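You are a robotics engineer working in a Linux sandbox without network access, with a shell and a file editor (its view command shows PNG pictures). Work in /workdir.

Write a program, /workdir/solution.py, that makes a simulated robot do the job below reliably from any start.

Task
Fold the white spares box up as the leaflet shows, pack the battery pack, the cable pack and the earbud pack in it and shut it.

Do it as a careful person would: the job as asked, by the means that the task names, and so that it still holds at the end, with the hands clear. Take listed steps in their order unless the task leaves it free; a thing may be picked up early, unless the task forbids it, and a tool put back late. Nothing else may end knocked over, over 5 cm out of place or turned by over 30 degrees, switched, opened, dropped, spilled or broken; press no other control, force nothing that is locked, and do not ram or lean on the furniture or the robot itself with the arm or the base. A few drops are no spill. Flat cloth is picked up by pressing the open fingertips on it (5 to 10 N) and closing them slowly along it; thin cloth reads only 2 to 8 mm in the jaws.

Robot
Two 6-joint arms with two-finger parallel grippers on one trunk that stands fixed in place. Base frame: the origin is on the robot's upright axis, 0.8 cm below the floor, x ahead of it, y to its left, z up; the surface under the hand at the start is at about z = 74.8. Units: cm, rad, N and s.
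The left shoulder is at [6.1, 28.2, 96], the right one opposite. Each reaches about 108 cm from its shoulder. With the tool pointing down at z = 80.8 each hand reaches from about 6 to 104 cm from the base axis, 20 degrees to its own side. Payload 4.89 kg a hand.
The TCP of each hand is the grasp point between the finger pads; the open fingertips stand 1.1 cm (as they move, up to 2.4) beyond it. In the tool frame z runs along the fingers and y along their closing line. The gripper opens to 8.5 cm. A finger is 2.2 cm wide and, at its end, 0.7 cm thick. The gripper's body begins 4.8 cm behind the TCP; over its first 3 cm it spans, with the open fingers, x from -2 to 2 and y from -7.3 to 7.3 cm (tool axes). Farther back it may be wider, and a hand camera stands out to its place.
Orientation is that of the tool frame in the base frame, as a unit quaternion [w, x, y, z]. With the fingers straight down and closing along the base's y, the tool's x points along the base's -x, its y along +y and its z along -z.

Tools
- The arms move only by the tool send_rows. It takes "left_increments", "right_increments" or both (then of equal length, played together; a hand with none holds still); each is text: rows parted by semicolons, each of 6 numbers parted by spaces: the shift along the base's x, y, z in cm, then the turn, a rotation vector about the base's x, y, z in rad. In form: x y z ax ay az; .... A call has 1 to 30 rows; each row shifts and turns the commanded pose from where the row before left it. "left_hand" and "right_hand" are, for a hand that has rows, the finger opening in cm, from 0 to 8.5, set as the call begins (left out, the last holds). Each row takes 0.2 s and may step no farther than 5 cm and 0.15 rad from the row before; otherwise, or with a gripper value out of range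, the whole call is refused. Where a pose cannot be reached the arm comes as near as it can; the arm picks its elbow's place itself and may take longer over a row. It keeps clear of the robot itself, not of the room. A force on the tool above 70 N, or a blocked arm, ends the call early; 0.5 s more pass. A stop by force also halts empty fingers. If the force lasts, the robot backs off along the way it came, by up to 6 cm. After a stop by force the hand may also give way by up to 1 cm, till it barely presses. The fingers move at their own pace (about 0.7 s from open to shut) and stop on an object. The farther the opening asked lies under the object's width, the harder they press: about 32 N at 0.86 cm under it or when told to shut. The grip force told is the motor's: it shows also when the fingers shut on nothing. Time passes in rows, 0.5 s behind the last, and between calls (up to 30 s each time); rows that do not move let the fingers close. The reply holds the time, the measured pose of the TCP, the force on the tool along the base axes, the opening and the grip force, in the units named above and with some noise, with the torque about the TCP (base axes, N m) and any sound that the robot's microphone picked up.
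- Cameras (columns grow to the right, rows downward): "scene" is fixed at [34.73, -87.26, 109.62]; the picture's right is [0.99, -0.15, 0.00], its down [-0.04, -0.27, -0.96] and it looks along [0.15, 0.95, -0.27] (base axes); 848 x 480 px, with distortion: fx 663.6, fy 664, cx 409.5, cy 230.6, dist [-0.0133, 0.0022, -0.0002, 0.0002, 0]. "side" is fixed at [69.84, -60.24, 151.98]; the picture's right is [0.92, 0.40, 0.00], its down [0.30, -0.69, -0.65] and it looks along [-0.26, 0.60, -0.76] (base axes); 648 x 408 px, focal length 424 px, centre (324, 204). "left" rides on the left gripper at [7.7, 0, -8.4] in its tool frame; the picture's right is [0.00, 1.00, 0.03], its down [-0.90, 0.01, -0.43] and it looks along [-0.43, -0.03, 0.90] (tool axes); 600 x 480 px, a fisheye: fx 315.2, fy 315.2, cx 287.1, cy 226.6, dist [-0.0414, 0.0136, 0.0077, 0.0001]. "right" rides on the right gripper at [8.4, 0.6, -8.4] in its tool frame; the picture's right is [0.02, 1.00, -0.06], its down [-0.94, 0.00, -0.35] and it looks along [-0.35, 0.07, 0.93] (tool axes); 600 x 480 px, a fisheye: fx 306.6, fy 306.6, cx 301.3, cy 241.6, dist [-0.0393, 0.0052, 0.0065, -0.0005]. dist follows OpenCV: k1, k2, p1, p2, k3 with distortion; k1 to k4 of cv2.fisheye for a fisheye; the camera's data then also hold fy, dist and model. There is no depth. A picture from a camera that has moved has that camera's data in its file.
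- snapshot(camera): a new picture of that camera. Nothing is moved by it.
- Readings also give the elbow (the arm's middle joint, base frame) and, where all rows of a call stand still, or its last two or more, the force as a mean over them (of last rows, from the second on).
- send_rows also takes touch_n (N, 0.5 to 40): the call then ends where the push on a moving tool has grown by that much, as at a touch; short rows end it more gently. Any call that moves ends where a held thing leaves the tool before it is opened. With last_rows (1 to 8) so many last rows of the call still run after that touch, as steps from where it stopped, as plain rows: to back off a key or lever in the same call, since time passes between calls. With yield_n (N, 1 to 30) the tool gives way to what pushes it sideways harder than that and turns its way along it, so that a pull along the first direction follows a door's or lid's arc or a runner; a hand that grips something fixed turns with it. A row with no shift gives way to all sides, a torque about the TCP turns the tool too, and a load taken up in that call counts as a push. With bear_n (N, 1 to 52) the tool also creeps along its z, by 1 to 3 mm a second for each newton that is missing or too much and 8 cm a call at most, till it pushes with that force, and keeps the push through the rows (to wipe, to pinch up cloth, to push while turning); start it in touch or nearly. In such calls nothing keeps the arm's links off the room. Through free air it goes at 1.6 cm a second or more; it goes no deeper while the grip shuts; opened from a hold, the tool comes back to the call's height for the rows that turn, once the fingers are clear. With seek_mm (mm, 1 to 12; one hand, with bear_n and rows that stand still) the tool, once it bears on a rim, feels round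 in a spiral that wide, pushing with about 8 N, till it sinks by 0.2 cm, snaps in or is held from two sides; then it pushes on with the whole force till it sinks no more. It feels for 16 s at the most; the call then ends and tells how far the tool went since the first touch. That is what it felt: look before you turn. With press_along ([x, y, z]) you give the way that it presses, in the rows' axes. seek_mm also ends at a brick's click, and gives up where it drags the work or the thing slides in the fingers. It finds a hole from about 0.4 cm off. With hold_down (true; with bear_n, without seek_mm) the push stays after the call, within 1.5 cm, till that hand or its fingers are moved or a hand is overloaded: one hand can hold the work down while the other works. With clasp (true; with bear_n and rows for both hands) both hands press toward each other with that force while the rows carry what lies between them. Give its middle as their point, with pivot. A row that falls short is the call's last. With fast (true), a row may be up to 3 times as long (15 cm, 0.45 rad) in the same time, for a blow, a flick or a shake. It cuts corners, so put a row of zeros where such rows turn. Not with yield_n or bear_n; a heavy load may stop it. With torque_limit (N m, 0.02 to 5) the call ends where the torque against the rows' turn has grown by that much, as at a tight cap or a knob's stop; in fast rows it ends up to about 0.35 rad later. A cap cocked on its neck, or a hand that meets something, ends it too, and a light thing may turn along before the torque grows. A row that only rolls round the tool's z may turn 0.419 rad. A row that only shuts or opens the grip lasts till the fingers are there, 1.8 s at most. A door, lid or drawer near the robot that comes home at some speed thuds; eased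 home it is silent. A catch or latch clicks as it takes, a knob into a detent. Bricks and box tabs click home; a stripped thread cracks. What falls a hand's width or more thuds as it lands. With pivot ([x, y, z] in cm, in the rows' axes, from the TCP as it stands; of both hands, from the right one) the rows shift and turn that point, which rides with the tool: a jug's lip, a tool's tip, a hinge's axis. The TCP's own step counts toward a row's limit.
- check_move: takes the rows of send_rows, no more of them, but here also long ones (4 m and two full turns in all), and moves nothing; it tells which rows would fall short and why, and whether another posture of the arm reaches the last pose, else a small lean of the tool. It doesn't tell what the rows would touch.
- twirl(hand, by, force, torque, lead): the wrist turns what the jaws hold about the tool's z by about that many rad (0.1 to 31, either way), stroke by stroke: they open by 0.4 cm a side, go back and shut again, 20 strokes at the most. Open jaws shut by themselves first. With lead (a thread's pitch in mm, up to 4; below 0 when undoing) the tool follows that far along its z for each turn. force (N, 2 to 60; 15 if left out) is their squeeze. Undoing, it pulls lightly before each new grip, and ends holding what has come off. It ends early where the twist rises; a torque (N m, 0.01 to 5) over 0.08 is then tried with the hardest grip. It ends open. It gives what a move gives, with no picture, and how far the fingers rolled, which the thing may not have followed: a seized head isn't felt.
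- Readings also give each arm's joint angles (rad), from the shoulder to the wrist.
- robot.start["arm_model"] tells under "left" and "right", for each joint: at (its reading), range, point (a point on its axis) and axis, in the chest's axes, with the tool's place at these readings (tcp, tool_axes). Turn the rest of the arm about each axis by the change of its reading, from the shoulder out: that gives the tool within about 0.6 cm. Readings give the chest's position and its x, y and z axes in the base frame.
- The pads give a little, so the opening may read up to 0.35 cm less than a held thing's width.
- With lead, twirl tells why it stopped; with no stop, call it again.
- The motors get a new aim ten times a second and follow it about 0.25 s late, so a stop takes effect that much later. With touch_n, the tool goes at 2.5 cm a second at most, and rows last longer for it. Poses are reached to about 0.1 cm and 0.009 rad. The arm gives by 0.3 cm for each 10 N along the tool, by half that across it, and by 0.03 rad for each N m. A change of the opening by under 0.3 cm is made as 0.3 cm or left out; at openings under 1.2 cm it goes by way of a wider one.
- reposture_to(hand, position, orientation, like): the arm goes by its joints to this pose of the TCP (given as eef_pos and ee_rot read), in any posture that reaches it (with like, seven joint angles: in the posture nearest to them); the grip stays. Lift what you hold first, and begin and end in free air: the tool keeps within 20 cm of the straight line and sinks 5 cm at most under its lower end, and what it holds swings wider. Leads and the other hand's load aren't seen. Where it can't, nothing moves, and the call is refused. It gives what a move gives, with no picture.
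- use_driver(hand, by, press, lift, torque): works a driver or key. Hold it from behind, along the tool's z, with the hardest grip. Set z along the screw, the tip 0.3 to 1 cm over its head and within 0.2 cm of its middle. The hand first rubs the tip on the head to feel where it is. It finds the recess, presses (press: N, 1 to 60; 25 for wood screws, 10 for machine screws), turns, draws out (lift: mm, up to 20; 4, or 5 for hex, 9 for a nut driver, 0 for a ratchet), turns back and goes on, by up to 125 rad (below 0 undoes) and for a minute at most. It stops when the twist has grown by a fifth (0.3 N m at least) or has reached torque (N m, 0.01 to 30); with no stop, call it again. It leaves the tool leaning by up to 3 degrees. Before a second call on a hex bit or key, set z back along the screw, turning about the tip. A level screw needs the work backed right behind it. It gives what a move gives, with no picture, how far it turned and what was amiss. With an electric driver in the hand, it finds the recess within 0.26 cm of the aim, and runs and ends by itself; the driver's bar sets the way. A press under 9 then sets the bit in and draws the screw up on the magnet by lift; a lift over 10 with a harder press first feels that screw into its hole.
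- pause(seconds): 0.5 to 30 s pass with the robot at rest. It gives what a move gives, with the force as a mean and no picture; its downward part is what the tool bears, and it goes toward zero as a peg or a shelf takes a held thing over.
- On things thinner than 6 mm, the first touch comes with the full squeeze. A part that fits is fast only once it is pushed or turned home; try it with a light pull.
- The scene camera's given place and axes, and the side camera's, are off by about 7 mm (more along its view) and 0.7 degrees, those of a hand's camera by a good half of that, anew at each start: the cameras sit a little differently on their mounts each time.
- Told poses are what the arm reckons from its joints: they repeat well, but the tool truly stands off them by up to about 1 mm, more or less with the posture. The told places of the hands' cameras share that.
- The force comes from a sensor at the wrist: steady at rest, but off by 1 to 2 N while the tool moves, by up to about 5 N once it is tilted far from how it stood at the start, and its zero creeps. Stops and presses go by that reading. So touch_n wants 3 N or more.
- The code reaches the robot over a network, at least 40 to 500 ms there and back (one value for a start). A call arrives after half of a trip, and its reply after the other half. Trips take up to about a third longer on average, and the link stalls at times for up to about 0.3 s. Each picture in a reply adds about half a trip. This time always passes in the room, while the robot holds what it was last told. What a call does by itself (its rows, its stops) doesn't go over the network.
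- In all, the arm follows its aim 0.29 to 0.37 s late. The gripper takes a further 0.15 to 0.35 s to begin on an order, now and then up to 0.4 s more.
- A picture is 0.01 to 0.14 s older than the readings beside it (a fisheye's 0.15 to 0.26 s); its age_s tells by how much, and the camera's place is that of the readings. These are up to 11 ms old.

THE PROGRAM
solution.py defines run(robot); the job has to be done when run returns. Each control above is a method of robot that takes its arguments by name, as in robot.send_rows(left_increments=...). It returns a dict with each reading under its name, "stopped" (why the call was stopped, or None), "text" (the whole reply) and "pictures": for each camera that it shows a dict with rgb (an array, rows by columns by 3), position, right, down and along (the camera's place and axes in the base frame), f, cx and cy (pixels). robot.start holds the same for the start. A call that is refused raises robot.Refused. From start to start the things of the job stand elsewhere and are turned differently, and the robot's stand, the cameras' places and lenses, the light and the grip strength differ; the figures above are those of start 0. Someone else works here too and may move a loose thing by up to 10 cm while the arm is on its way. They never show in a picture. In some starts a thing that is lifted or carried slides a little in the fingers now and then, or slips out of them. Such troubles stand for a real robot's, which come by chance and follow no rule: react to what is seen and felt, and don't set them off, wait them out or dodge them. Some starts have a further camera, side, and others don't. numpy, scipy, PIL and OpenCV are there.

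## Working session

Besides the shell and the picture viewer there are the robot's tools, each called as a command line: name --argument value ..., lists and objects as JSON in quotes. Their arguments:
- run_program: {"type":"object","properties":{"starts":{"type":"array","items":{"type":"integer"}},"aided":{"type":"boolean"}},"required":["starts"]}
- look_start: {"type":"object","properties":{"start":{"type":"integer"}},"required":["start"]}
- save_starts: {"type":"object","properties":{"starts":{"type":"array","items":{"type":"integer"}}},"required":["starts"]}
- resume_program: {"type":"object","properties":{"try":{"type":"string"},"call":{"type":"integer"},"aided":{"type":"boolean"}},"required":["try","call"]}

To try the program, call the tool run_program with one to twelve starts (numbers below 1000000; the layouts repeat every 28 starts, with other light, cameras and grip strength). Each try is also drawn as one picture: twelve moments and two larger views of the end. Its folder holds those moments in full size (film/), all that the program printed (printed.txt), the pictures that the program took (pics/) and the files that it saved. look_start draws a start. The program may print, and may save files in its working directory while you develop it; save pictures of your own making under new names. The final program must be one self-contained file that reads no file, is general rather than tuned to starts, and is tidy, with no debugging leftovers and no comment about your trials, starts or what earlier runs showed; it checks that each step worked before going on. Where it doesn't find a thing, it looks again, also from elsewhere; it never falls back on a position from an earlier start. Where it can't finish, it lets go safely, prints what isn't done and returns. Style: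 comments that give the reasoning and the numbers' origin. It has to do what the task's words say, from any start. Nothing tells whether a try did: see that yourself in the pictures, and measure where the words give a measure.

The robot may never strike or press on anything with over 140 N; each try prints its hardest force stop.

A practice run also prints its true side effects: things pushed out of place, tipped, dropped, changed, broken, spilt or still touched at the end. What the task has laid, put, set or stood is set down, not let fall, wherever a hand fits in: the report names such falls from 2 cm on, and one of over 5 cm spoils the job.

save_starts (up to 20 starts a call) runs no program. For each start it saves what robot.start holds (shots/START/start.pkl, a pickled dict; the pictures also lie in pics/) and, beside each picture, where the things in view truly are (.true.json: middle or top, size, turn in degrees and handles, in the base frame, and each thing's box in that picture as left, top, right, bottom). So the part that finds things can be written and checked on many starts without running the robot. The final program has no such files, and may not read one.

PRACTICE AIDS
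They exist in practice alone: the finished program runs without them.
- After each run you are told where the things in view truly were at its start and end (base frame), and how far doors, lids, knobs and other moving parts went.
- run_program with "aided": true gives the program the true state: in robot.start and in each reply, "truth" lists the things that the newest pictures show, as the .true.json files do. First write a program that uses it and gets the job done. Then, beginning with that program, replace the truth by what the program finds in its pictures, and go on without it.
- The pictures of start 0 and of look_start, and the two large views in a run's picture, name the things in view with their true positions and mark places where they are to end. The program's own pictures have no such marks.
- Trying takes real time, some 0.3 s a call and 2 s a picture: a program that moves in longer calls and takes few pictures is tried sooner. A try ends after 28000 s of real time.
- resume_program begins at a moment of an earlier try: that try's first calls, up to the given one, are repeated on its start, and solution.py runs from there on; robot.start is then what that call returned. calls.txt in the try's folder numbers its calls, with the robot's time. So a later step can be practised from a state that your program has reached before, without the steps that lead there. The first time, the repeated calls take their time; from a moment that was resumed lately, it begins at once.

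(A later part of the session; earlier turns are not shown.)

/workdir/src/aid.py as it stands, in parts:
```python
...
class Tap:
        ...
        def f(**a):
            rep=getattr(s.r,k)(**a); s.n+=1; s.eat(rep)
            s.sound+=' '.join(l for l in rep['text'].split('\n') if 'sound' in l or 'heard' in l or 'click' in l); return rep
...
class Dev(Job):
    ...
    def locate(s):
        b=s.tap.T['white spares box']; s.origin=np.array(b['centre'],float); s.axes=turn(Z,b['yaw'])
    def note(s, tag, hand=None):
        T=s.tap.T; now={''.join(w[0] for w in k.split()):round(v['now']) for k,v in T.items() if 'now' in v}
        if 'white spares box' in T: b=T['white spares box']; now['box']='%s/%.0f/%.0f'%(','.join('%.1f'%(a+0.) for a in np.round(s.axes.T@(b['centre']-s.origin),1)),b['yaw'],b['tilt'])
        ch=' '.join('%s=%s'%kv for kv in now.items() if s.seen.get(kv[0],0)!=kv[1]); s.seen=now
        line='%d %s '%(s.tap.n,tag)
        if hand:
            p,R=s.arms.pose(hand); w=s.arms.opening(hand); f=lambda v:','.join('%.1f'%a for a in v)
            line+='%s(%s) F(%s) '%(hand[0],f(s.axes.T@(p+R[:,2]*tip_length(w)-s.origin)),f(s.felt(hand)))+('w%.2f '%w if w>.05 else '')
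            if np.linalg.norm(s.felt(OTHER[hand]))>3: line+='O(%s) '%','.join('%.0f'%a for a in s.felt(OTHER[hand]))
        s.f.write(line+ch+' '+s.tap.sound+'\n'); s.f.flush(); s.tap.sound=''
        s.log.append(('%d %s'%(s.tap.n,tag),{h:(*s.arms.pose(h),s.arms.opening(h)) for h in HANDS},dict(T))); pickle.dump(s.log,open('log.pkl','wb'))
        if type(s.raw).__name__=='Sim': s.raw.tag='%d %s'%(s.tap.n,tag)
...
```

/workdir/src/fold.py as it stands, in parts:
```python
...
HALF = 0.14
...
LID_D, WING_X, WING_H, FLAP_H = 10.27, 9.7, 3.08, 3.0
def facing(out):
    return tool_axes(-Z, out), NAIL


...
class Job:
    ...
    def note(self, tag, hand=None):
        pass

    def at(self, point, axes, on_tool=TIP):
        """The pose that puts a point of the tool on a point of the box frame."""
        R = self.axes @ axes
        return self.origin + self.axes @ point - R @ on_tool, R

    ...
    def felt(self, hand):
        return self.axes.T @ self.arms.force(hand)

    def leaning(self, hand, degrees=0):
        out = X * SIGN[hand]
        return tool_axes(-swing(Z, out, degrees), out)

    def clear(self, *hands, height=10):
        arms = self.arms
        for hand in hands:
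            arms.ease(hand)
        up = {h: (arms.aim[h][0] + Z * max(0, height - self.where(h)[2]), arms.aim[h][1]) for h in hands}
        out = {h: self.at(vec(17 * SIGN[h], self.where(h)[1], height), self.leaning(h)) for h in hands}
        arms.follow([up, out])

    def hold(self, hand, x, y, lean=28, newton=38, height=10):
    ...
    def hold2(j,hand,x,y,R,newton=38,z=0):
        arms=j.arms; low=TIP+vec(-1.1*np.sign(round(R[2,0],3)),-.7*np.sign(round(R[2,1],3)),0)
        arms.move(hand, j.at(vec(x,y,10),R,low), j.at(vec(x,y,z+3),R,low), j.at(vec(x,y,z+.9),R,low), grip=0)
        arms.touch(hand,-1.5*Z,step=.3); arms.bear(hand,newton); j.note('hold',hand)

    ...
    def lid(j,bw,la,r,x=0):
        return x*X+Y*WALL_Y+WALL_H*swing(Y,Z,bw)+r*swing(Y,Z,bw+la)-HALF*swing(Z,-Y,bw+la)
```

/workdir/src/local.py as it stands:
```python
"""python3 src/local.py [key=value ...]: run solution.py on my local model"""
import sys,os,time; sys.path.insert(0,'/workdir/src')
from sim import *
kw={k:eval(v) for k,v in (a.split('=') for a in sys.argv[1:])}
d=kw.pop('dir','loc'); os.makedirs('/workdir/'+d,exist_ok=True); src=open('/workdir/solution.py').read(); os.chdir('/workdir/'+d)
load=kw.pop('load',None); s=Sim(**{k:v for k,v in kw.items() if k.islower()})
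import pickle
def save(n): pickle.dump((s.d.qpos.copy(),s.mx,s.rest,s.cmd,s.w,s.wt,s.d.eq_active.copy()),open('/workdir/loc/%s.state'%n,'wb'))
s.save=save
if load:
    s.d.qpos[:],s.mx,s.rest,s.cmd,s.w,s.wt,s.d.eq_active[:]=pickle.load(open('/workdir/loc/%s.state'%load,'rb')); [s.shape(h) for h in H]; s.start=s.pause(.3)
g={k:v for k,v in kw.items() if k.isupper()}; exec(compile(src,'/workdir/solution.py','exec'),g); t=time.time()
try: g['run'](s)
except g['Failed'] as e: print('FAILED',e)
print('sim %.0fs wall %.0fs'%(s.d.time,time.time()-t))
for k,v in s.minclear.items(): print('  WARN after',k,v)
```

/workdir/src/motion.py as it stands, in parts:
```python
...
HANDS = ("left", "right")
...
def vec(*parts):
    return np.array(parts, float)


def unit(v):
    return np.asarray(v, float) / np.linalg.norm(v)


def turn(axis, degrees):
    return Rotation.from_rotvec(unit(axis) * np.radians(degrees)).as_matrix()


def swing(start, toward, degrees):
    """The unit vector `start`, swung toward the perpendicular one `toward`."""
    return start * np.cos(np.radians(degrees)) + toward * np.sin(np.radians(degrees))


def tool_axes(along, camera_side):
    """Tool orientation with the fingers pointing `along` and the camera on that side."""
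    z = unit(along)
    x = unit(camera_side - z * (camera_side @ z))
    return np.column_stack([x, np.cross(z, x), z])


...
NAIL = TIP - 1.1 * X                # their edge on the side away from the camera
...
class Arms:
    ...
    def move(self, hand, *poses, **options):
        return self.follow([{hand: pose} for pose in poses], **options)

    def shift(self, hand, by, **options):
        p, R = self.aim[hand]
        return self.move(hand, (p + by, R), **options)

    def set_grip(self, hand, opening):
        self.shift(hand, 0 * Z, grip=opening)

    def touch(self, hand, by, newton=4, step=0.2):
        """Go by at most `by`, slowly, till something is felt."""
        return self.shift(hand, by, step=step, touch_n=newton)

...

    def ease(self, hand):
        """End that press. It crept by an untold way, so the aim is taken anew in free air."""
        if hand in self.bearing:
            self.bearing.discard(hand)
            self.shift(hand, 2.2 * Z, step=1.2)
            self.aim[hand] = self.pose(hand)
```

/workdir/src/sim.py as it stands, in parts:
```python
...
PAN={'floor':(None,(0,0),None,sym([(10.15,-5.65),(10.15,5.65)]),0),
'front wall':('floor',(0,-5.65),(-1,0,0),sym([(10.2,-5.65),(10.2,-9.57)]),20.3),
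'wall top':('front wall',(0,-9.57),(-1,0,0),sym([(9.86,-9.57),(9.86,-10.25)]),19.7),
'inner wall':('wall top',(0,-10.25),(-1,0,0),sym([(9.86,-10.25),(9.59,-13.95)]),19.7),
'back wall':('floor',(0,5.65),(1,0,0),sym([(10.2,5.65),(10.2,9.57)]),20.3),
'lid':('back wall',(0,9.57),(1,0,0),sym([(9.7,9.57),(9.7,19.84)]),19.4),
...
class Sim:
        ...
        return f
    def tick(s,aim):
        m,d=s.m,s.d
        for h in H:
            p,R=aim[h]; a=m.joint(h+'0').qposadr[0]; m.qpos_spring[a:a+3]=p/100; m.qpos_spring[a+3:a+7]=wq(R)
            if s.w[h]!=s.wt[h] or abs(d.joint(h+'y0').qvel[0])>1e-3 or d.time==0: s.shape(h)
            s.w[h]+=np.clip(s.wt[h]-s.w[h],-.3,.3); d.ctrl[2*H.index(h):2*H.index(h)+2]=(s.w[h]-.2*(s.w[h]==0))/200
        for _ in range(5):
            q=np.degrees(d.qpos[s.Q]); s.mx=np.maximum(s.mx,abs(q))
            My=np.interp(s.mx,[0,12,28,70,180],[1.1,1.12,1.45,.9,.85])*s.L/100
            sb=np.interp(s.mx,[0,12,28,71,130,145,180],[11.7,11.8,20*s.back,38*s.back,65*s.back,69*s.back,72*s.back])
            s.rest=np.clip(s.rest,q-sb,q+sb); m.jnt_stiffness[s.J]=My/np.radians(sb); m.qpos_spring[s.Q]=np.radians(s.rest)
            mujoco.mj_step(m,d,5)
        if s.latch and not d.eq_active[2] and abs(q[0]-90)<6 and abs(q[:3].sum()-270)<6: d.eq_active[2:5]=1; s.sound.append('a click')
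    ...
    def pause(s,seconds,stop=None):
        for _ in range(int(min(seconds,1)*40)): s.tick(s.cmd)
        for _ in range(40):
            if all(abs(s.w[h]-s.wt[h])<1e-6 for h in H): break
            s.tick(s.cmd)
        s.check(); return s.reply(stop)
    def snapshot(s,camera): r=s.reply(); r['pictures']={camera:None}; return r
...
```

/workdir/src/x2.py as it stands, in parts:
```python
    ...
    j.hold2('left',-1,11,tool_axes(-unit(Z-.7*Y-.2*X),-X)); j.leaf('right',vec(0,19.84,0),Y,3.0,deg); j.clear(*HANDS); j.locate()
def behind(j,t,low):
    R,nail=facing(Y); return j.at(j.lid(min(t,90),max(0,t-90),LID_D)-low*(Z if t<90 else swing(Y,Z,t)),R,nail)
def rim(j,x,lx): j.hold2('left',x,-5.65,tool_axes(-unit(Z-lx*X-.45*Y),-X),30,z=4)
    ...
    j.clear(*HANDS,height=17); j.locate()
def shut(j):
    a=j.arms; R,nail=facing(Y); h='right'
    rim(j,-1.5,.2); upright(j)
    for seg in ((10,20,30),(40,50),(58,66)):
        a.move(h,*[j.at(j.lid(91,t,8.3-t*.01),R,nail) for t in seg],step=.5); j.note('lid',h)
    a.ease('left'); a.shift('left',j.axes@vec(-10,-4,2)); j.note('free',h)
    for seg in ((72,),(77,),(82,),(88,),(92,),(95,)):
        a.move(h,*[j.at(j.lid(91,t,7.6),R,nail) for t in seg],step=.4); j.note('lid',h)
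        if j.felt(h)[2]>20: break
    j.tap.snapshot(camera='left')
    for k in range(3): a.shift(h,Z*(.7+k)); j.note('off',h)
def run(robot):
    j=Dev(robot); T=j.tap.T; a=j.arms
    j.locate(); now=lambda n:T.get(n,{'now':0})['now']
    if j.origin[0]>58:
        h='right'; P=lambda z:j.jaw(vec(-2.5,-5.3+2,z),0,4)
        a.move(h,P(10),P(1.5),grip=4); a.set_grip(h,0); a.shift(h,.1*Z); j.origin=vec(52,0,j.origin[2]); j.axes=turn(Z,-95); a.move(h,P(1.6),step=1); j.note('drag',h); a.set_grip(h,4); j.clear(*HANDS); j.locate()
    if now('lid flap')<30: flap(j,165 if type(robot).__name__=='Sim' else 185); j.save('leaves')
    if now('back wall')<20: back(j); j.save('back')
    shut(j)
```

```bash
cd /workdir && python3 - <<'E'
s=open('src/x2.py').read()
a=s.index('def rim'); b=s.index('def shut')
s=s[:a]+'''def rim(j,x,lx): j.hold2('left',x,-5.65,tool_axes(-unit(Z-lx*X-.8*Y),-X),25,z=4)
def upright(j):
    a=j.arms; h='right'
    a.move(h,behind(j,28,-12),behind(j,28,2.5),grip=0); a.move(h,*[behind(j,t,2.6-(t-30)/100) for t in range(35,91,5)],step=1); j.note('up',h)
def back(j):
    a=j.arms; h='right'; H=vec(0,5.65,0)
    P=lambda t,z=0:j.at(H+turn(X,t)@vec(WING_X,8.2,1.1+z),turn(X,t-38)@tool_axes(-Z,-Y))
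    a.move(h,P(0,9),P(0),grip=2.5); a.set_grip(h,0); j.note('grip',h)
    j.hold2('left',-2,-1.5,tool_axes(-unit(Z-.4*X-.45*Y),-X))
    for seg in (range(5,31,5),range(35,66,5),range(70,96,5),range(85,44,-10)): a.move(h,*[P(t) for t in seg],step=1.3); j.note('back',h)
    a.set_grip(h,3); a.shift(h,10*Z); j.note('rest',h)
    j.clear(*HANDS,height=17); j.locate()
'''+s[b:]
open('src/x2.py','w').write(s)
E
./mk x2;  python3 src/local.py "load='leaves'" | awk '!s[$5$6$7]++'; cat loc/log.txt
```

```text
sim 47s wall 8s
  WARN after ('2 grip', 'touch wall top') (0, 'left fol1')
2 grip r(9.7,13.8,1.1) F(-0.2,-0.1,0.3) w0.27 fw=90 wt=90 iw=90 lf=89 rs=89 rfe=89 rbe=79 rlw=90 ls=89 lfe=89 lbe=79 llw=92 box=0.0,0.0,0.0/-90/0 
5 hold l(-1.0,-1.1,2.0) F(0.5,0.6,35.5)  
6 back r(9.7,12.4,5.0) F(0.3,6.3,-0.4) w0.27 O(0,-5,36) bw=19 l=8 box=0.0,0.0,0.2/-90/2 
7 back r(9.9,8.5,7.9) F(4.6,11.3,-0.1) w0.26 O(-0,-15,37) bw=30 l=36 rs=88 rbe=81 ls=88 lbe=81 box=0.1,-0.2,0.6/-91/6 
8 back r(9.8,3.9,8.0) F(4.1,2.8,-1.1) w0.27 O(0,-3,36) bw=79 l=22 rs=89 rbe=88 ls=89 lbe=88 box=0.0,-0.1,0.2/-91/2 
9 back r(9.7,10.5,6.5) F(-0.2,-5.4,-2.1) w0.27 O(-0,0,36) bw=32 l=18 rbe=82 lbe=82 box=0.0,0.0,0.2/-90/2 
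11 rest r(9.7,10.7,16.6) F(0.0,0.0,0.0) w3.00 O(2,6,36) bw=34 l=14 rbe=83 rlw=92 lbe=83 box=0.0,0.0,0.0/-90/0 
16 hold l(-0.4,-5.2,4.5) F(1.5,1.7,24.0)  
18 up r(-0.0,6.9,12.2) F(-0.2,1.3,-0.1) O(1,-4,24) bw=70 l=25 rbe=88 lbe=88 box=0.0,0.0,0.3/-90/3 
19 lid r(-0.0,2.7,10.9) F(-0.2,1.1,1.7) O(0,1,24) bw=91 l=30 rbe=90 lbe=90 box=0.0,0.0,0.0/-90/1 
20 lid r(-0.0,0.7,9.0) F(-0.1,1.1,2.7) O(1,2,24) l=50 box=0.0,0.0,0.0/-90/0 
21 lid r(0.1,0.0,7.7) F(3.3,12.6,21.8) O(4,4,23) l=61 lf=88 box=0.1,0.1,0.0/-91/0 
23 free r(-0.0,-0.3,7.1) F(-0.8,0.2,2.4) bw=88 l=68 lf=89 rbe=89 lbe=89 box=-0.3,-0.7,0.0/-94/0 
24 lid r(-0.0,-0.5,6.4) F(-0.7,-0.0,2.4) bw=87 l=74 
25 lid r(-0.1,-0.8,6.0) F(-2.4,-1.7,14.3) bw=84 l=79 lf=86 llw=93 box=-0.3,-1.1,0.0/-95/0 
26 lid r(-0.1,-1.0,5.9) F(-1.6,-7.2,32.8) bw=85 lf=88 rlw=93 box=-0.4,-1.7,0.0/-95/0 
28 off r(-0.0,-0.9,5.8) F(-0.4,-1.0,5.2) lf=87 rlw=92 llw=92 box=-0.4,-1.8,0.0/-95/0 
29 off r(-0.0,-0.8,7.5) F(-0.2,0.2,2.2) bw=80 l=67 lf=89 rbe=88 lbe=88 box=-0.5,-2.8,0.0/-95/0 
30 off r(-0.0,-0.8,10.1) F(0.0,0.0,0.0) bw=42 l=37 rbe=84 lbe=84 box=-1.3,-13.0,0.0/-95/0 
```

```bash
cd /workdir && python3 - <<'E'
s=open('src/x2.py').read()
s=s.replace("j.hold2('left',-2,-1.5,tool_axes(-unit(Z-.4*X-.45*Y),-X))","j.hold2('left',0,1.2,tool_axes(-unit(Z-.4*X-.6*Y),-X))").replace("vec(WING_X,8.2,1.1+z)","vec(WING_X,8.2+min(t,30)/150,1.1+z)")
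open('src/x2.py','w').write(s)
s=open('src/aid.py').read()
s=s.replace("        s.f.write(line+ch","""        if type(s.raw).__name__=='Sim': ch+=s.raw.hard()
        s.f.write(line+ch""")
open('src/aid.py','w').write(s)
s=open('src/sim.py').read()
s=s.replace("    def tick(s,aim):","""    def hard(s):
        o=np.zeros(6); out=set()
        for i,c in enumerate(s.d.contact):
            mujoco.mj_contactForce(s.m,s.d,i,o); n=[s.m.geom(g).name for g in c.geom]
            if o[0]>6 and all(k in PAN or 'pack' in k for k in n): out.add('|'.join(n))
        return ' JAM '+str(out) if out else ''
    def tick(s,aim):""")
open('src/sim.py','w').write(s)
E
./mk x2;  python3 src/local.py "load='leaves'" | awk '!s[$5$6$7]++'; cat loc/log.txt
```

```text
sim 47s wall 8s
  WARN after ('2 grip', 'touch wall top') (0, 'left link12')
  WARN after ('7 back', 'hands') (0.78, ('left plug', 'right link02'))
  WARN after ('8 back', 'hands') (0.84, ('left plug', 'right link02'))
2 grip r(9.7,13.8,1.1) F(-0.2,-0.1,0.3) w0.27 fw=90 wt=90 iw=90 lf=89 rs=89 rfe=89 rbe=79 rlw=90 ls=89 lfe=89 lbe=79 llw=92 box=0.0,0.0,0.0/-90/0 
5 hold l(1.0,1.5,1.0) F(-0.5,0.2,32.9)  
6 back r(9.7,12.4,5.1) F(-0.0,1.9,-2.6) w0.27 O(-1,-3,34) bw=19 l=8 box=0.0,0.0,0.3/-90/3 
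7 back r(9.8,8.3,8.0) F(5.8,3.0,-2.3) w0.26 O(-1,-1,33) bw=50 l=16 rbe=86 lbe=86 box=0.0,-0.1,0.2/-91/3 
8 back r(9.7,3.9,8.3) F(1.5,3.2,-0.1) w0.27 O(-0,1,31) bw=84 l=13 rbe=89 lbe=89 box=0.0,-0.1,0.2/-91/2 
9 back r(9.7,10.7,6.6) F(0.2,-4.4,-2.0) w0.27 O(-0,4,31) bw=35 l=11 rbe=83 lbe=83 box=0.0,-0.1,0.2/-90/2 
11 rest r(9.7,10.8,16.8) F(0.0,0.0,0.0) w3.00 O(-0,5,30) bw=37 l=9 rbe=84 rlw=92 lbe=84 box=0.0,-0.1,0.1/-90/1 
16 hold l(-0.4,-5.2,4.5) F(1.4,1.7,24.4) box=0.0,0.0,0.0/-90/0 
18 up r(-0.0,6.9,12.2) F(-0.4,1.3,-0.1) O(1,-3,25) bw=76 l=17 rbe=88 lbe=88 box=0.0,0.0,0.2/-90/3 
19 lid r(-0.0,2.7,10.9) F(-0.6,2.1,2.8) O(0,0,24) bw=91 l=29 rbe=90 lbe=90 box=0.0,0.0,0.1/-90/1 
20 lid r(-0.0,0.7,9.0) F(-0.5,1.2,2.6) O(0,2,24) l=50 box=0.0,0.0,0.0/-90/0 
21 lid r(0.1,0.0,7.7) F(2.7,12.3,20.9) O(3,4,23) l=61 lf=88 box=0.1,0.1,0.0/-90/0 
23 free r(-0.0,-0.3,7.1) F(-0.8,0.2,2.4) bw=88 l=67 lf=89 rbe=89 lbe=89 box=-0.3,-0.7,0.0/-94/0 
24 lid r(-0.0,-0.5,6.4) F(-0.7,-0.0,2.5) bw=87 l=74 
25 lid r(-0.1,-0.8,6.0) F(-2.2,-2.8,14.9) bw=85 l=79 lf=86 llw=93 box=-0.3,-1.1,0.0/-94/0 
26 lid r(-0.1,-1.0,5.9) F(-1.6,-7.2,32.6) lf=88 rlw=93 box=-0.4,-1.7,0.0/-94/0 JAM {'inner wall|lid flap'} 
28 off r(-0.0,-0.9,5.8) F(-0.4,-1.2,5.6) lf=87 rlw=92 llw=92 box=-0.4,-1.8,0.0/-94/0 
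29 off r(-0.0,-0.8,7.5) F(-0.2,0.2,2.2) bw=80 l=67 lf=89 rbe=88 lbe=88 box=-0.5,-2.9,0.0/-94/0 
30 off r(-0.0,-0.8,10.1) F(0.0,0.0,0.0) bw=42 l=37 rbe=84 lbe=84 box=-1.4,-13.0,0.0/-95/0 
```

```bash
cd /workdir && python3 - <<'E'
s=open('src/x2.py').read()
a=s.index('def behind'); b=s.index('def run')
s=s[:a]+'''RL=turn(Y,12)@facing(Y)[0]
def behind(j,t,low):
    return j.at(j.lid(min(t,90),max(0,t-90),LID_D,3)-low*(Z if t<90 else swing(Y,Z,t)),RL,NAIL)
def rim(j): j.hold2('left',-4,-7.4,tool_axes(-unit(Z-.5*X-.22*Y),-Y),25,z=3.6)
def upright(j):
    a=j.arms; h='right'
    a.move(h,behind(j,17,-12),behind(j,17,3),grip=0); a.move(h,*[behind(j,t,3-(t-20)/70) for t in range(20,91,5)],step=1); j.note('up',h)
def back(j):
    a=j.arms; h='right'; H=vec(0,5.65,0)
    P=lambda t,z=0:j.at(H+turn(X,t)@vec(WING_X,8.2+min(t,30)/150,1.1+z),turn(X,t-25)@tool_axes(-Z,-Y))
    a.move(h,P(0,9),P(0),grip=2.5); a.set_grip(h,0); j.note('grip',h)
    j.hold('left',-1,0.5,22)
    for seg in (range(5,31,5),range(35,61,5),range(50,24,-10)): a.move(h,*[P(t) for t in seg],step=1.3); j.note('back',h)
    a.set_grip(h,3); a.shift(h,10*Z); j.note('rest',h)
    a.ease('left'); a.shift('left',7*Z); rim(j); a.move(h,j.at(vec(12,20,16),j.leaning(h)))
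    upright(j); a.move(h,behind(j,100,2),behind(j,110,2),step=.5); j.note('up',h)
    a.move(h,*[behind(j,t,2) for t in range(95,30,-15)],step=2); j.note('rest',h)
    j.clear(*HANDS,height=17); j.locate()
def shut(j):
    a=j.arms; h='right'; low=NAIL+.7*Y
    rim(j); upright(j)
    for seg in ((10,20,30),(40,50),(58,66)):
        a.move(h,*[j.at(j.lid(91,t,8.3-t*.01,3),RL,low) for t in seg],step=.5); j.note('lid',h)
    a.ease('left'); a.shift('left',j.axes@vec(-10,-4,2)); j.note('free',h)
    for seg in ((72,),(77,),(82,),(88,),(92,),(95,)):
        a.move(h,*[j.at(j.lid(91,t,7.6,3),RL,low) for t in seg],step=.4); j.note('lid',h)
        if j.felt(h)[2]>20: break
    j.tap.snapshot(camera='left')
    for k in range(3): a.shift(h,Z*(.7+k)); j.note('off',h)
'''+s[b:]
open('src/x2.py','w').write(s)
E
./mk x2;  python3 src/local.py "load='leaves'" | awk '!s[$5$6$7]++'; cat loc/log.txt
```

```text
sim 70s wall 13s
  WARN after ('15 hold', 'touch lid flap') (0, 'right link00')
  WARN after ('25 hold', 'touch lid') (0, 'right link00')
2 grip r(9.7,13.8,1.1) F(-0.0,-0.0,-0.1) w0.27 fw=90 wt=90 iw=90 lf=89 rs=89 rfe=89 rbe=79 rlw=90 ls=89 lfe=89 lbe=79 llw=92 box=0.0,0.0,0.0/-90/0 
5 hold l(0.0,0.5,0.5) F(0.5,0.0,36.1)  
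6 back r(9.6,12.3,4.8) F(-0.7,-4.3,-12.3) w0.27 O(-1,1,36) bw=26 l=5 rbe=80 lbe=80 JAM {'wall top|left front ear', 'back wall|left back ear', 'back wall|right back ear', 'wall top|right front ear'} 
7 back r(9.6,8.9,7.6) F(-3.0,6.5,1.5) w0.26 O(-0,2,35) bw=58 l=3 rbe=86 lbe=86 box=-0.1,0.1,0.0/-90/0 
8 back r(9.6,12.5,5.2) F(0.7,5.6,2.7) w0.26 O(3,6,37) bw=30 l=1 rbe=82 lbe=82 box=0.0,0.2,0.0/-89/0 
10 rest r(9.7,12.4,15.2) F(0.0,0.0,0.0) w3.00 O(3,5,36) bw=23 l=0 rbe=80 rlw=92 lbe=80 box=0.0,0.1,0.0/-89/0 
15 hold l(-3.4,-6.3,4.1) F(1.2,1.1,23.9) box=0.1,0.2,0.0/-89/0 
18 up r(3.0,6.9,12.2) F(-0.7,1.6,0.2) O(2,-4,26) bw=77 l=15 rbe=88 lbe=88 box=0.0,-0.3,0.2/-91/2 
19 up r(3.0,4.1,11.8) F(-0.8,1.6,0.9) O(1,-2,26) bw=91 l=16 rbe=90 lbe=90 box=0.0,-0.3,0.1/-91/1 
20 rest r(3.0,18.5,6.0) F(0.0,0.0,0.0) O(2,1,25) bw=40 l=6 rbe=84 lbe=84 box=0.0,-0.2,0.0/-91/0 
25 hold l(-3.4,-6.3,4.2) F(1.0,1.0,23.9) bw=41 box=0.0,0.0,0.0/-91/0 
27 up r(3.0,6.9,12.2) F(-0.3,1.2,-0.4) O(1,-5,23) bw=79 l=12 rbe=88 lbe=88 box=0.1,0.1,0.3/-91/3 
28 lid r(2.3,2.8,11.1) F(-0.1,2.5,2.7) O(0,-2,23) bw=91 l=29 rbe=90 lbe=90 box=0.1,0.1,0.2/-92/2 
29 lid r(2.3,0.8,9.2) F(-0.7,1.7,2.2) O(0,-1,23) l=50 box=0.1,0.1,0.1/-92/1 
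30 lid r(2.3,-0.3,7.2) F(-0.5,1.2,2.0) O(1,0,23) l=66 box=0.1,0.1,0.0/-92/0 
32 free r(2.3,-0.3,7.3) F(-0.2,-0.1,2.6)  
33 lid r(2.3,-0.5,6.5) F(-0.2,0.1,2.2) bw=90 l=73 rbe=89 lbe=89 
34 lid r(2.2,-0.6,6.3) F(-3.8,2.9,19.0) bw=84 l=79 lf=82 box=0.0,-0.4,0.0/-92/0 JAM {'wall top|lid flap'} 
35 lid r(2.2,-1.0,6.2) F(-4.1,-7.7,37.7) rlw=93 llw=93 box=-0.1,-1.0,0.0/-91/0 JAM {'wall top|lid flap', 'right lid wing|right back ear', 'left lid wing|left back ear'} 
37 off r(2.3,-0.9,6.2) F(-1.4,-2.5,12.4) rlw=92 box=-0.1,-1.2,0.0/-91/0 
38 off r(2.3,-0.8,7.6) F(-0.2,0.5,1.8) bw=82 l=70 lf=89 llw=92 box=-0.1,-1.9,0.0/-92/0 
39 off r(2.3,-0.8,10.2) F(0.0,0.1,-0.0) bw=43 l=38 rbe=85 lbe=85 box=-2.2,-11.3,0.0/-106/0 
```

```bash
cd /workdir && python3 - <<'E'
s=open('src/x2.py').read()
s=s.replace("-4,-7.4,","-4,-6.6,").replace("((10,20,30),(40,50),(58,66))","((10,20,30),(40,50),(58,66),(72,),(77,),(81,))").replace("((72,),(77,),(82,),(88,),(92,),(95,))","((86,),(89,),(92,),(95,))")
s=s.replace("a.set_grip(h,3); a.shift(h,10*Z)","a.set_grip(h,3); a.shift(h,6*Z); a.move(h,j.at(vec(17,12,16),j.leaning(h)))").replace("; a.move(h,j.at(vec(12,20,16),j.leaning(h)))","")
s=s.replace("a.move(h,behind(j,17,-12),behind(j,17,3),grip=0)","a.move(h,j.at(vec(3,21,17),RL,NAIL),j.at(vec(3,21,1.5),RL,NAIL),grip=0)")
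open('src/x2.py','w').write(s)
E
./mk x2;  python3 src/local.py "load='leaves'" | awk '!s[$5$6$7]++'; tail -n +10 loc/log.txt
```

```text
sim 73s wall 14s
  WARN after ('16 hold', 'touch lid flap') (0, 'right link00')
  WARN after ('16 hold', 'touch lid') (0, 'right link00')
20 rest r(3.0,18.5,6.0) F(0.0,0.0,0.0) O(0,1,24) bw=41 l=1 rbe=84 lbe=84 box=0.1,0.0,0.0/-90/0 
25 hold l(-3.4,-5.5,4.3) F(0.8,1.0,24.0) box=0.0,0.0,0.0/-90/0 
27 up r(3.0,6.9,12.2) F(-0.2,1.3,-0.4) O(1,-5,23) bw=83 l=7 rbe=89 lbe=89 box=0.0,0.1,0.2/-90/2 
28 lid r(2.3,2.8,11.1) F(0.4,2.6,2.4) O(0,-3,23) bw=91 l=29 rbe=90 lbe=90 box=0.0,0.1,0.1/-90/1 
29 lid r(2.3,0.8,9.2) F(0.2,1.8,2.1) O(1,-1,23) l=50 box=0.0,0.1,0.0/-90/0 
30 lid r(2.3,-0.2,7.3) F(0.6,1.7,3.2) O(2,1,23) l=66 lf=100 box=0.1,0.1,0.0/-91/0 
31 lid r(2.3,-0.5,6.5) F(0.7,1.2,2.3) O(2,1,23) bw=90 l=72 lf=101 rbe=89 lbe=89 
32 lid r(2.3,-0.6,5.8) F(0.7,1.2,2.4) O(2,1,23) bw=89 l=78 lf=98 box=0.1,0.2,0.0/-91/0 
33 lid r(2.3,-0.7,5.3) F(0.6,1.6,2.7) O(2,1,23) l=83 lf=96 
35 free r(2.3,-0.7,5.3) F(-0.7,0.0,2.2) bw=88 l=84 lf=92 box=0.1,0.1,0.0/-91/0 
36 lid r(2.3,-0.9,4.7) F(-0.7,0.2,2.2) bw=89 l=87 lf=91 
37 lid r(2.3,-0.9,4.3) F(-0.5,0.0,2.1) l=90 lf=89 
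38 lid r(2.3,-0.9,3.9) F(-0.3,-0.7,3.1) bw=88 l=94 box=0.1,0.0,0.0/-91/0 
39 lid r(2.3,-1.0,3.7) F(-0.4,-2.8,13.1) bw=87 l=97 lf=87 rs=90 ls=90 box=0.1,-0.1,0.0/-91/0 
41 off r(2.3,-0.9,4.2) F(-0.0,0.7,1.8) l=93 lf=89 rs=89 ls=89 box=0.1,0.0,0.0/-91/0 
42 off r(2.3,-0.9,5.9) F(-0.0,-0.6,2.1) bw=85 l=82 lf=90 box=0.1,-0.3,0.0/-91/0 
43 off r(2.3,-0.9,8.6) F(0.1,0.2,1.5) bw=80 l=66 lf=89 rbe=88 lbe=88 box=0.1,-1.7,0.0/-94/0 
```

```bash
cd /workdir && sed -i 's|3-(t-20)/70|2.5-(t-20)/140|' src/x2.py && ./mk x2
```

```text
(no output)
```

resume_program --try "025_start3" --call 128 --aided true

```text
start 3: the program ran to its end; ended at 509 s after 66 calls; force stops 0; side effects: order box lid is still touched; picture: runs/026_start3/film.png
truly, at the start (base frame, cm): white spares box middle [62.2, -1.9, 73.5], turned -107.0 degrees; battery pack middle [49.9, 27.8, 74.2], turned 90.0 degrees; white spares box inside top [62.3, -2.0, 73.6], turned -107.0 degrees; cable pack middle [50.0, 17.7, 74.1], turned -162.0 degrees; earbud pack middle [47.3, -26.2, 74.1], turned -39.0 degrees; white spares box right side middle [58.6, -13.5, 73.5], turned to 0.0 degrees (shut 90.0, open 0.0); white spares box right back ear middle [65.8, -15.7, 73.5], turned to 0.0 degrees (shut 90.0, open 0.0); white spares box right front ear middle [51.2, -11.2, 73.5], turned to 0.0 degrees (shut 90.0, open 0.0); white spares box right lid wing middle [73.2, -17.0, 73.5], turned to 0.0 degrees (shut 90.0, open 0.0); white spares box back wall middle [69.5, -4.2, 73.5], turned to -0.0 degrees (shut 90.0, open 0.0); white spares box front wall middle [54.9, 0.3, 73.5], turned to -0.0 degrees (shut 90.0, open 0.0); white spares box lid middle [76.2, -6.3, 73.5], turned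 to -0.0 degrees (shut 90.0, open 0.0); white spares box wall top middle [52.7, 1.0, 73.5], turned to -0.0 degrees (shut 90.0, open 0.0); white spares box left front ear middle [58.4, 11.9, 73.5], turned to 0.0 degrees (shut 90.0, open 0.0); white spares box inner wall middle [50.6, 1.7, 73.5], turned to 0.0 degrees (shut 90.0, open 0.0); white spares box left side middle [65.8, 9.6, 73.5], turned to 0.0 degrees (shut 90.0, open 0.0)
truly, at the end (base frame, cm): white spares box middle [50.7, -0.1, 73.5], turned -100.0 degrees; battery pack middle [49.9, 27.8, 74.2], turned 90.0 degrees; white spares box inside top [50.8, -0.1, 73.6], turned -100.0 degrees; cable pack middle [50.0, 17.7, 74.1], turned -162.0 degrees; earbud pack middle [47.3, -26.2, 74.1], turned -39.0 degrees; white spares box lid middle [52.7, -0.4, 80.1], turned to 67.6 degrees (shut 90.0, open 0.0); white spares box lid flap middle [47.6, 0.4, 81.6], turned to 90.9 degrees (shut 90.0, open 0.0); white spares box right lid wing middle [50.1, -9.8, 79.1], turned to 89.7 degrees (shut 90.0, open 0.0); white spares box wall top middle [45.4, 0.8, 77.5], turned to 79.1 degrees (shut 90.0, open 0.0); white spares box back wall middle [56.6, -1.1, 75.4], turned to 79.5 degrees (shut 90.0, open 0.0); white spares box inner wall middle [45.8, 0.8, 75.6], turned to 99.6 degrees (shut 90.0, open 0.0); white spares box front wall middle [45.1, 0.9, 75.5], turned to 89.3 degrees (shut 90.0, open 0.0); white spares box right back ear middle [54.6, -8.8, 75.4], turned to 88.6 degrees (shut 90.0, open 0.0); white spares box right side middle [48.9, -10.1, 75.5], turned to 89.5 degrees (shut 90.0, open 0.0); white spares box left lid wing middle [53.4, 9.3, 79.1], turned to 91.3 degrees (shut 90.0, open 0.0);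 white spares box left side middle [52.4, 9.9, 75.5], turned to 89.5 degrees (shut 90.0, open 0.0)
truly, parts that move: white spares box right side turns from 90 (shut) to 0 (open) degrees: 0 at the start, 0 to 89.5 on the way, 89.5 at the end; white spares box right back ear turns from 90 (shut) to 0 (open) degrees: 0 at the start, 0 to 90.1 on the way, 88.6 at the end; white spares box right front ear turns from 90 (shut) to 0 (open) degrees: 0 at the start, 0 to 0 on the way, 0 at the end; white spares box right lid wing turns from 90 (shut) to 0 (open) degrees: 0 at the start, 0 to 172 on the way, 89.7 at the end; white spares box back wall turns from 90 (shut) to 0 (open) degrees: -0 at the start, -0 to 90.7 on the way, 79.5 at the end; white spares box front wall turns from 90 (shut) to 0 (open) degrees: -0 at the start, -0 to 90.7 on the way, 89.3 at the end; white spares box lid turns from 90 (shut) to 0 (open) degrees: -0 at the start, -1.1 to 93.6 on the way, 67.6 at the end; white spares box wall top turns from 90 (shut) to 0 (open) degrees: -0 at the start, -0 to 80.7 on the way, 79.1 at the end
```

```bash
cd /workdir && ./lg 026 zzz
```

```text
4 drag r(0.0,-5.3,1.3) F(-0.8,0.2,-0.9) w0.93 llw=92 rlw=92 lbe=79 rbe=79 ls=88 rs=88 wt=80 iw=100 fw=90 box=0.1,0.1,0.0/-95/0 
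9 hold l(0.1,11.5,0.3) F(-1.9,-5.2,36.6) wt=79 fw=89 box=0.0,0.0,0.0/-95/0 
14 edge r(-0.2,24.1,-0.1) F(-0.8,0.0,-0.4)  
16 peeled r(0.1,22.6,2.5) F(-0.4,8.5,3.2) lf=59 
17 over r(0.1,19.1,1.5) F(0.6,3.5,3.0) lf=143 
18 over r(0.1,18.6,0.4) F(1.4,-0.5,9.9) lf=172 
19 rest r(0.0,23.0,1.4) F(-0.6,-0.9,-0.5) lf=91 
23 grip r(9.7,13.8,1.0) F(-1.5,-0.5,0.0) w0.29 rlw=90 box=0.1,0.0,0.0/-95/0 
26 hold l(0.1,0.5,0.5) F(-0.9,-9.7,37.8)  
27 back r(9.7,12.3,4.9) F(-2.8,-0.9,-8.5) w0.29 lbe=80 rbe=80 l=2 bw=29 
28 back r(9.7,9.0,7.6) F(1.6,0.5,-7.6) w0.29 lbe=86 rbe=86 l=0 bw=60 box=0.1,0.1,0.0/-94/0 
29 back r(9.7,12.3,5.1) F(-2.1,-0.1,-0.5) w0.29 lbe=81 rbe=81 l=-1 bw=31 
32 rest r(17.0,12.1,15.9) F(-1.0,-0.9,-0.9) w3.01 lbe=79 rbe=79 bw=25 
37 hold l(-3.5,-5.5,4.1) F(0.9,-1.7,24.8) fw=90 
40 up r(3.0,6.9,12.0) F(0.0,0.6,-1.0) lbe=89 rbe=89 l=9 bw=84 
41 up r(3.0,4.1,11.6) F(-0.6,1.6,0.4) lbe=90 rbe=90 l=19 bw=91 box=0.1,0.1,0.0/-95/0 
42 rest r(3.0,18.5,5.9) F(-0.3,-0.9,-0.4) lbe=84 rbe=84 l=6 bw=45 
47 hold l(-3.5,-5.4,4.1) F(1.0,-1.9,25.4) box=0.0,0.0,0.0/-95/0 
50 up r(2.9,6.9,12.0) F(-0.1,0.4,-1.0) lbe=89 rbe=89 l=10 bw=83 
51 lid r(2.2,2.7,10.9) F(-1.4,1.3,0.2) lbe=90 rbe=90 l=30 bw=91 
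52 lid r(2.2,0.7,9.0) F(0.0,-0.1,1.8) l=51 
53 lid r(2.2,-0.3,7.1) F(1.0,-0.1,2.7) l=66 lf=105 
54 lid r(2.2,-0.5,6.3) F(0.2,-0.7,2.2) l=72 lf=108 bw=90 
55 lid r(2.2,-0.6,5.7) F(0.3,-0.3,3.3) l=77 lf=110 
56 lid r(2.2,-0.6,5.3) F(-0.0,2.3,4.5) rbe=89 l=81 lf=111 bw=89 
58 free r(2.2,-0.7,5.1) F(0.1,-1.4,0.9) rbe=90 l=83 lf=95 bw=90 fw=89 box=0.1,0.1,0.0/-97/0 
59 lid r(2.2,-0.9,4.5) F(-1.1,-0.2,1.3) l=87 lf=93 box=0.1,0.0,0.0/-97/0 
60 lid r(2.2,-0.9,4.1) F(-0.7,-1.1,2.1) rs=89 l=90 lf=91 
61 lid r(2.1,-0.9,3.8) F(-0.2,-2.1,3.2) l=92 
62 lid r(2.2,-0.9,3.6) F(1.1,-3.5,9.3) l=94 
64 off r(2.2,-0.9,3.9) F(-1.1,-0.6,0.3) rs=90 l=92 
65 off r(2.2,-0.9,5.6) F(-0.7,-0.3,-0.7) rbe=89 ls=90 l=83 bw=86 box=0.1,-0.3,0.0/-97/0 
66 off r(2.2,-0.8,8.3) F(-0.4,-0.6,-1.1) llw=91 l=68 bw=80 box=0.1,-1.5,0.0/-100/0 
194 509.1 s send_rows
```

View /workdir/runs/026_start3/film.png

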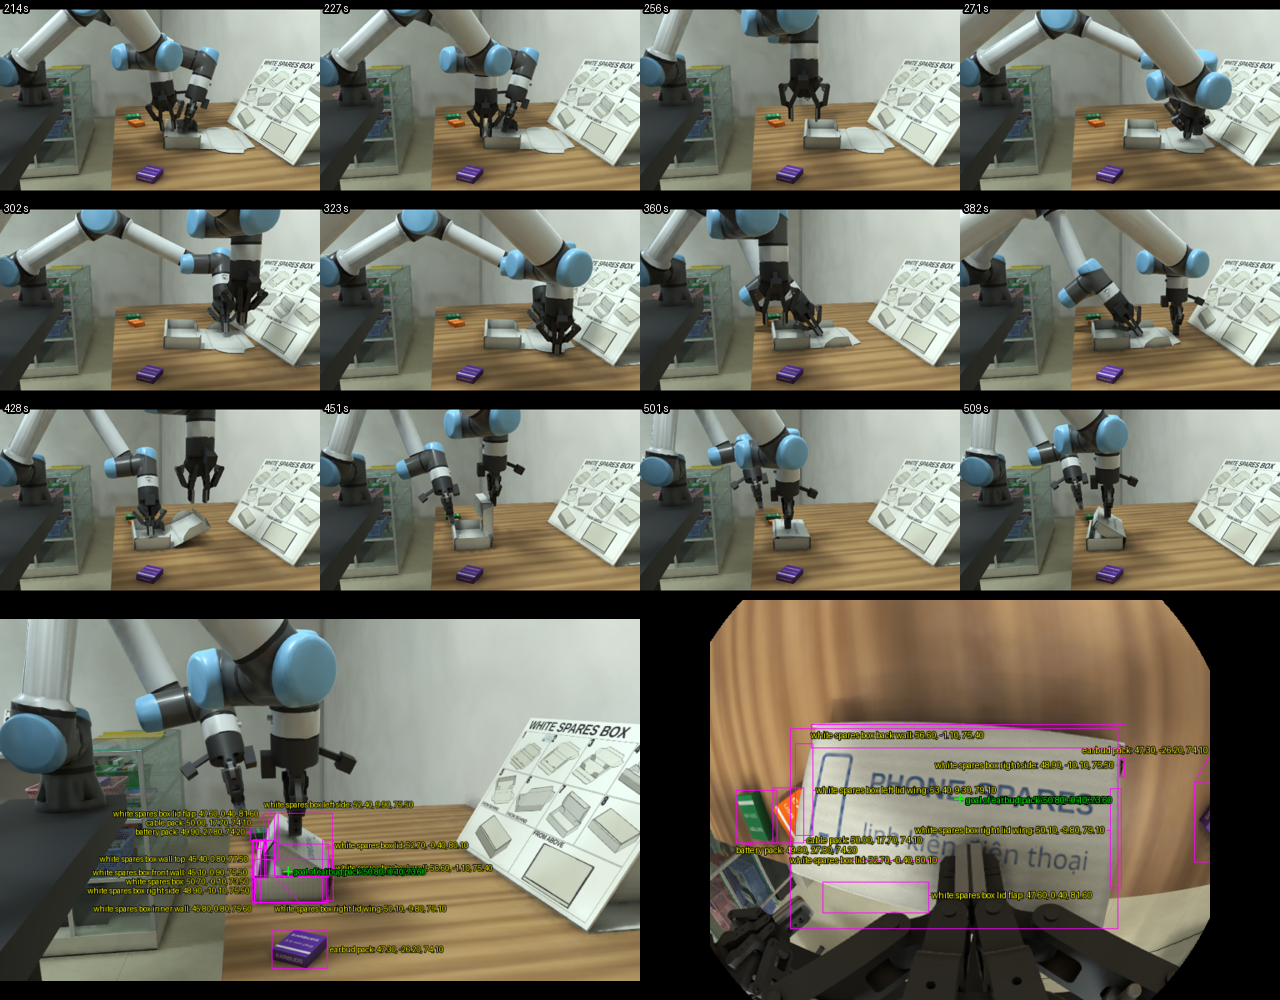

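```bash
cd /workdir
python3 - <<'E'
s=open('src/x2.py').read()
a=s.index('def shut'); b=s.index('def run')
s=s[:a]+'''def onflap(j,psi,f,s):
    return j.lid(90.5,89.5-psi,LID_D)+HALF*swing(Z,-Y,180-psi)+s*swing(Y,Z,180-psi+f)-HALF*swing(Z,-Y,180-psi+f)
def shut(j):
    a=j.arms; h='right'; low=NAIL+.7*Y
    rim(j); upright(j)
    for seg in ((10,20,30),(40,50),(58,65)):
        a.move(h,*[j.at(j.lid(91,t,8.3-t*.01,3),RL,low) for t in seg],step=.5); j.note('lid',h)
    a.ease('left',j.axes@vec(0,-1.5,2.2)); j.note('free',h)
    R=tool_axes(-unit(Z-.45*X-.2*Y),-Y); e=NAIL+.7*Y; l='left'
    a.move(l,j.at(vec(-1,-8.5,9.5),R,e),j.at(onflap(j,25,54,2)+Z-X,R,e)); a.move(l,j.at(onflap(j,25,54,2)-X,R,e),step=.3); j.note('on',l)
    a.move(l,*[j.at(onflap(j,24,f,2)-X,R,e) for f in (65,78)],step=.3); j.note('take',l)
    RA=turn(X,-8)@facing(Y)[0]
    a.shift(h,1.5*Z,step=.4); j.note('alone',l)
    a.move(h,j.at(vec(0,8,7),RA,NAIL),j.at(vec(-1,8,3),RA,NAIL)); a.move(h,j.at(vec(-1,5.7,3),RA,NAIL),step=.4); j.note('anvil',l)
    for y,z in ((-5.1,5.9),(-4.4,5.6),(-4.4,4.8),(-4.5,4.15)):
        a.move(l,j.at(vec(-1,y,z),R,e),step=.2); j.note('tuck',l)
    a.move(l,j.at(vec(-1,-6,4.4),R,e),step=.2); j.note('let',l)
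    a.move(l,j.at(vec(-1,-6,8),R,e),j.at(vec(-1,-1,8),R,e)); j.note('wait',l)
    a.touch(l,-5*Z,12,.3); j.note('press',l)
    a.shift(l,3*Z,step=.5); j.note('off',l); a.shift(h,j.axes@Y*2); j.clear(*HANDS,height=17); j.note('end'); j.tap.pause(seconds=10); j.note('later')
'''+s[b:]
s=s.replace("165 if type(robot).__name__=='Sim' else 185","115").replace("-4,-6.6,tool_axes(-unit(Z-.5*X-.22*Y),-Y),25,z=3.6","-4,-7.1,tool_axes(-unit(Z-.5*X-.5*Y),-Y),25,z=3.3")
open('src/x2.py','w').write(s)
s=open('src/motion.py').read()
s=s.replace("def ease(self, hand):","def ease(self, hand, by=2.2 * Z):").replace("self.shift(hand, 2.2 * Z, step=1.2)","self.shift(hand, by, step=1.2)")
open('src/motion.py','w').write(s)
E
./mk x2;  python3 src/local.py "load='wings'" | awk '!s[$5$6$7]++'; cat loc/log.txt
```

```text
sim 122s wall 25s
  WARN after ('30 hold', 'touch lid flap') (0, 'right link00')
  WARN after ('49 on', 'hands') (1.4, ('left link12', 'right plug'))
  WARN after ('50 take', 'hands') (1.43, ('left link12', 'right plug'))
  WARN after ('51 alone', 'touch lid') (0, 'right palm')
3 hold l(0.1,11.5,0.6) F(0.8,-0.4,35.8) fw=90 wt=90 iw=90 rs=89 rfe=89 rbe=79 rlw=92 ls=89 lfe=89 lbe=79 llw=92 box=0.0,0.0,0.0/-90/0 
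8 edge r(-0.2,24.0,-0.1) F(-0.0,0.3,-0.1) O(0,0,36)  
10 peeled r(0.0,22.5,2.3) F(0.6,5.9,-3.2) O(-0,-3,35) lf=59 box=0.0,-0.1,0.0/-90/0 
11 over r(-0.0,20.1,2.2) F(0.0,7.1,7.9) O(1,-2,36) lf=109 
12 rest r(-0.0,22.1,2.0) F(0.0,0.0,0.0) O(1,-0,37) lf=67 
16 grip r(9.7,13.8,1.1) F(-0.0,-0.0,-0.2) w0.27 lf=54 rlw=90 box=0.0,0.0,0.0/-90/0 
19 hold l(0.0,0.5,0.5) F(0.1,-0.3,35.6)  
20 back r(9.6,12.3,4.8) F(-0.6,-2.9,-11.7) w0.26 O(-1,0,36) bw=26 l=5 rbe=80 lbe=80 JAM {'wall top|left front ear', 'wall top|right front ear', 'back wall|left back ear', 'back wall|right back ear'} 
21 back r(9.6,8.9,7.6) F(-4.2,5.0,-0.1) w0.26 O(-1,2,37) bw=58 l=2 rbe=86 lbe=86 box=-0.1,0.1,0.0/-90/0 
22 back r(9.6,12.4,5.2) F(-3.2,3.4,1.4) w0.26 O(2,6,37) bw=30 l=1 rbe=82 lbe=82 box=0.0,0.2,0.0/-89/0 
25 rest r(17.0,12.0,16.1) F(0.0,0.0,0.0) w3.00 O(3,2,37) bw=23 l=0 rbe=80 rlw=92 lbe=80 box=0.0,0.1,0.0/-89/0 
30 hold l(-3.5,-6.1,4.0) F(1.3,0.9,22.3) box=0.1,0.4,0.0/-89/0 
33 up r(3.0,6.9,12.2) F(0.2,1.7,1.1) bw=56 l=46 rbe=86 lbe=86 box=-0.2,0.4,0.2/-99/2 
34 up r(3.0,4.1,11.8) F(0.3,1.3,1.1) bw=71 l=43 rbe=88 lbe=88 box=0.1,0.1,0.1/-102/1 
35 rest r(3.0,18.4,6.0) F(0.0,0.0,0.0) bw=31 l=22 rbe=82 lbe=82 box=-0.2,0.2,0.0/-100/0 
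40 hold l(-3.5,-6.0,4.0) F(-3.8,-6.2,7.3) bw=30 box=0.0,0.2,0.0/-100/0 
43 up r(3.0,6.9,12.2) F(0.3,1.3,0.6) bw=64 l=38 rbe=87 lbe=87 box=0.1,0.8,0.4/-102/4 
44 lid r(2.3,2.7,11.0) F(0.3,1.2,1.2) bw=83 l=42 rbe=89 lbe=89 box=0.3,0.7,0.4/-104/4 
45 lid r(2.3,0.7,9.2) F(-0.5,0.7,2.6) bw=91 l=49 rbe=90 lbe=90 box=0.5,0.2,0.0/-107/0 
46 lid r(2.3,-0.3,7.4) F(-0.4,0.1,2.6) l=64 box=0.5,0.2,0.0/-108/0 
47 free r(2.3,-0.3,7.4) F(-0.2,-0.1,2.7)  
49 on l(-0.3,-6.6,7.5) F(0.0,0.0,0.0) box=0.5,0.0,0.0/-108/0 
50 take l(-0.3,-6.2,6.7) F(0.4,-0.5,1.2) bw=84 l=72 lf=64 rbe=89 lbe=89 
51 alone l(-0.3,-6.1,6.7) F(0.0,0.0,0.0) bw=83 l=63 lf=54 box=0.5,-0.2,0.0/-109/0 
53 anvil l(-0.3,-6.1,6.7) F(0.0,0.0,0.0) O(-0,1,3) bw=38 l=51 lf=77 rbe=84 lbe=84 box=-0.7,-4.4,0.5/-104/5 
54 tuck l(-0.3,-6.2,6.0) F(0.0,0.0,0.0) O(-0,1,3) l=50 lf=78 
55 tuck l(-0.3,-5.5,5.7) F(0.0,0.0,0.0) l=49 lf=79 box=-0.7,-4.4,0.4/-104/4 
56 tuck l(-0.3,-5.5,4.9) F(0.0,0.0,0.0) l=48 lf=80 
57 tuck l(-0.3,-5.6,4.3) F(0.0,0.0,0.0) box=-0.7,-4.4,0.3/-104/3 
58 let l(-0.3,-7.1,4.5) F(0.0,0.0,0.0)  
59 wait l(-0.3,-2.1,8.1) F(0.0,0.0,0.0)  
60 press l(-0.3,-2.1,3.1) F(0.0,0.0,0.0)  
61 off l(-0.3,-2.1,6.1) F(0.0,0.0,0.0)  
63 end bw=42 l=33 lf=54 box=-0.7,-4.4,0.0/-104/0 
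64 later  
```

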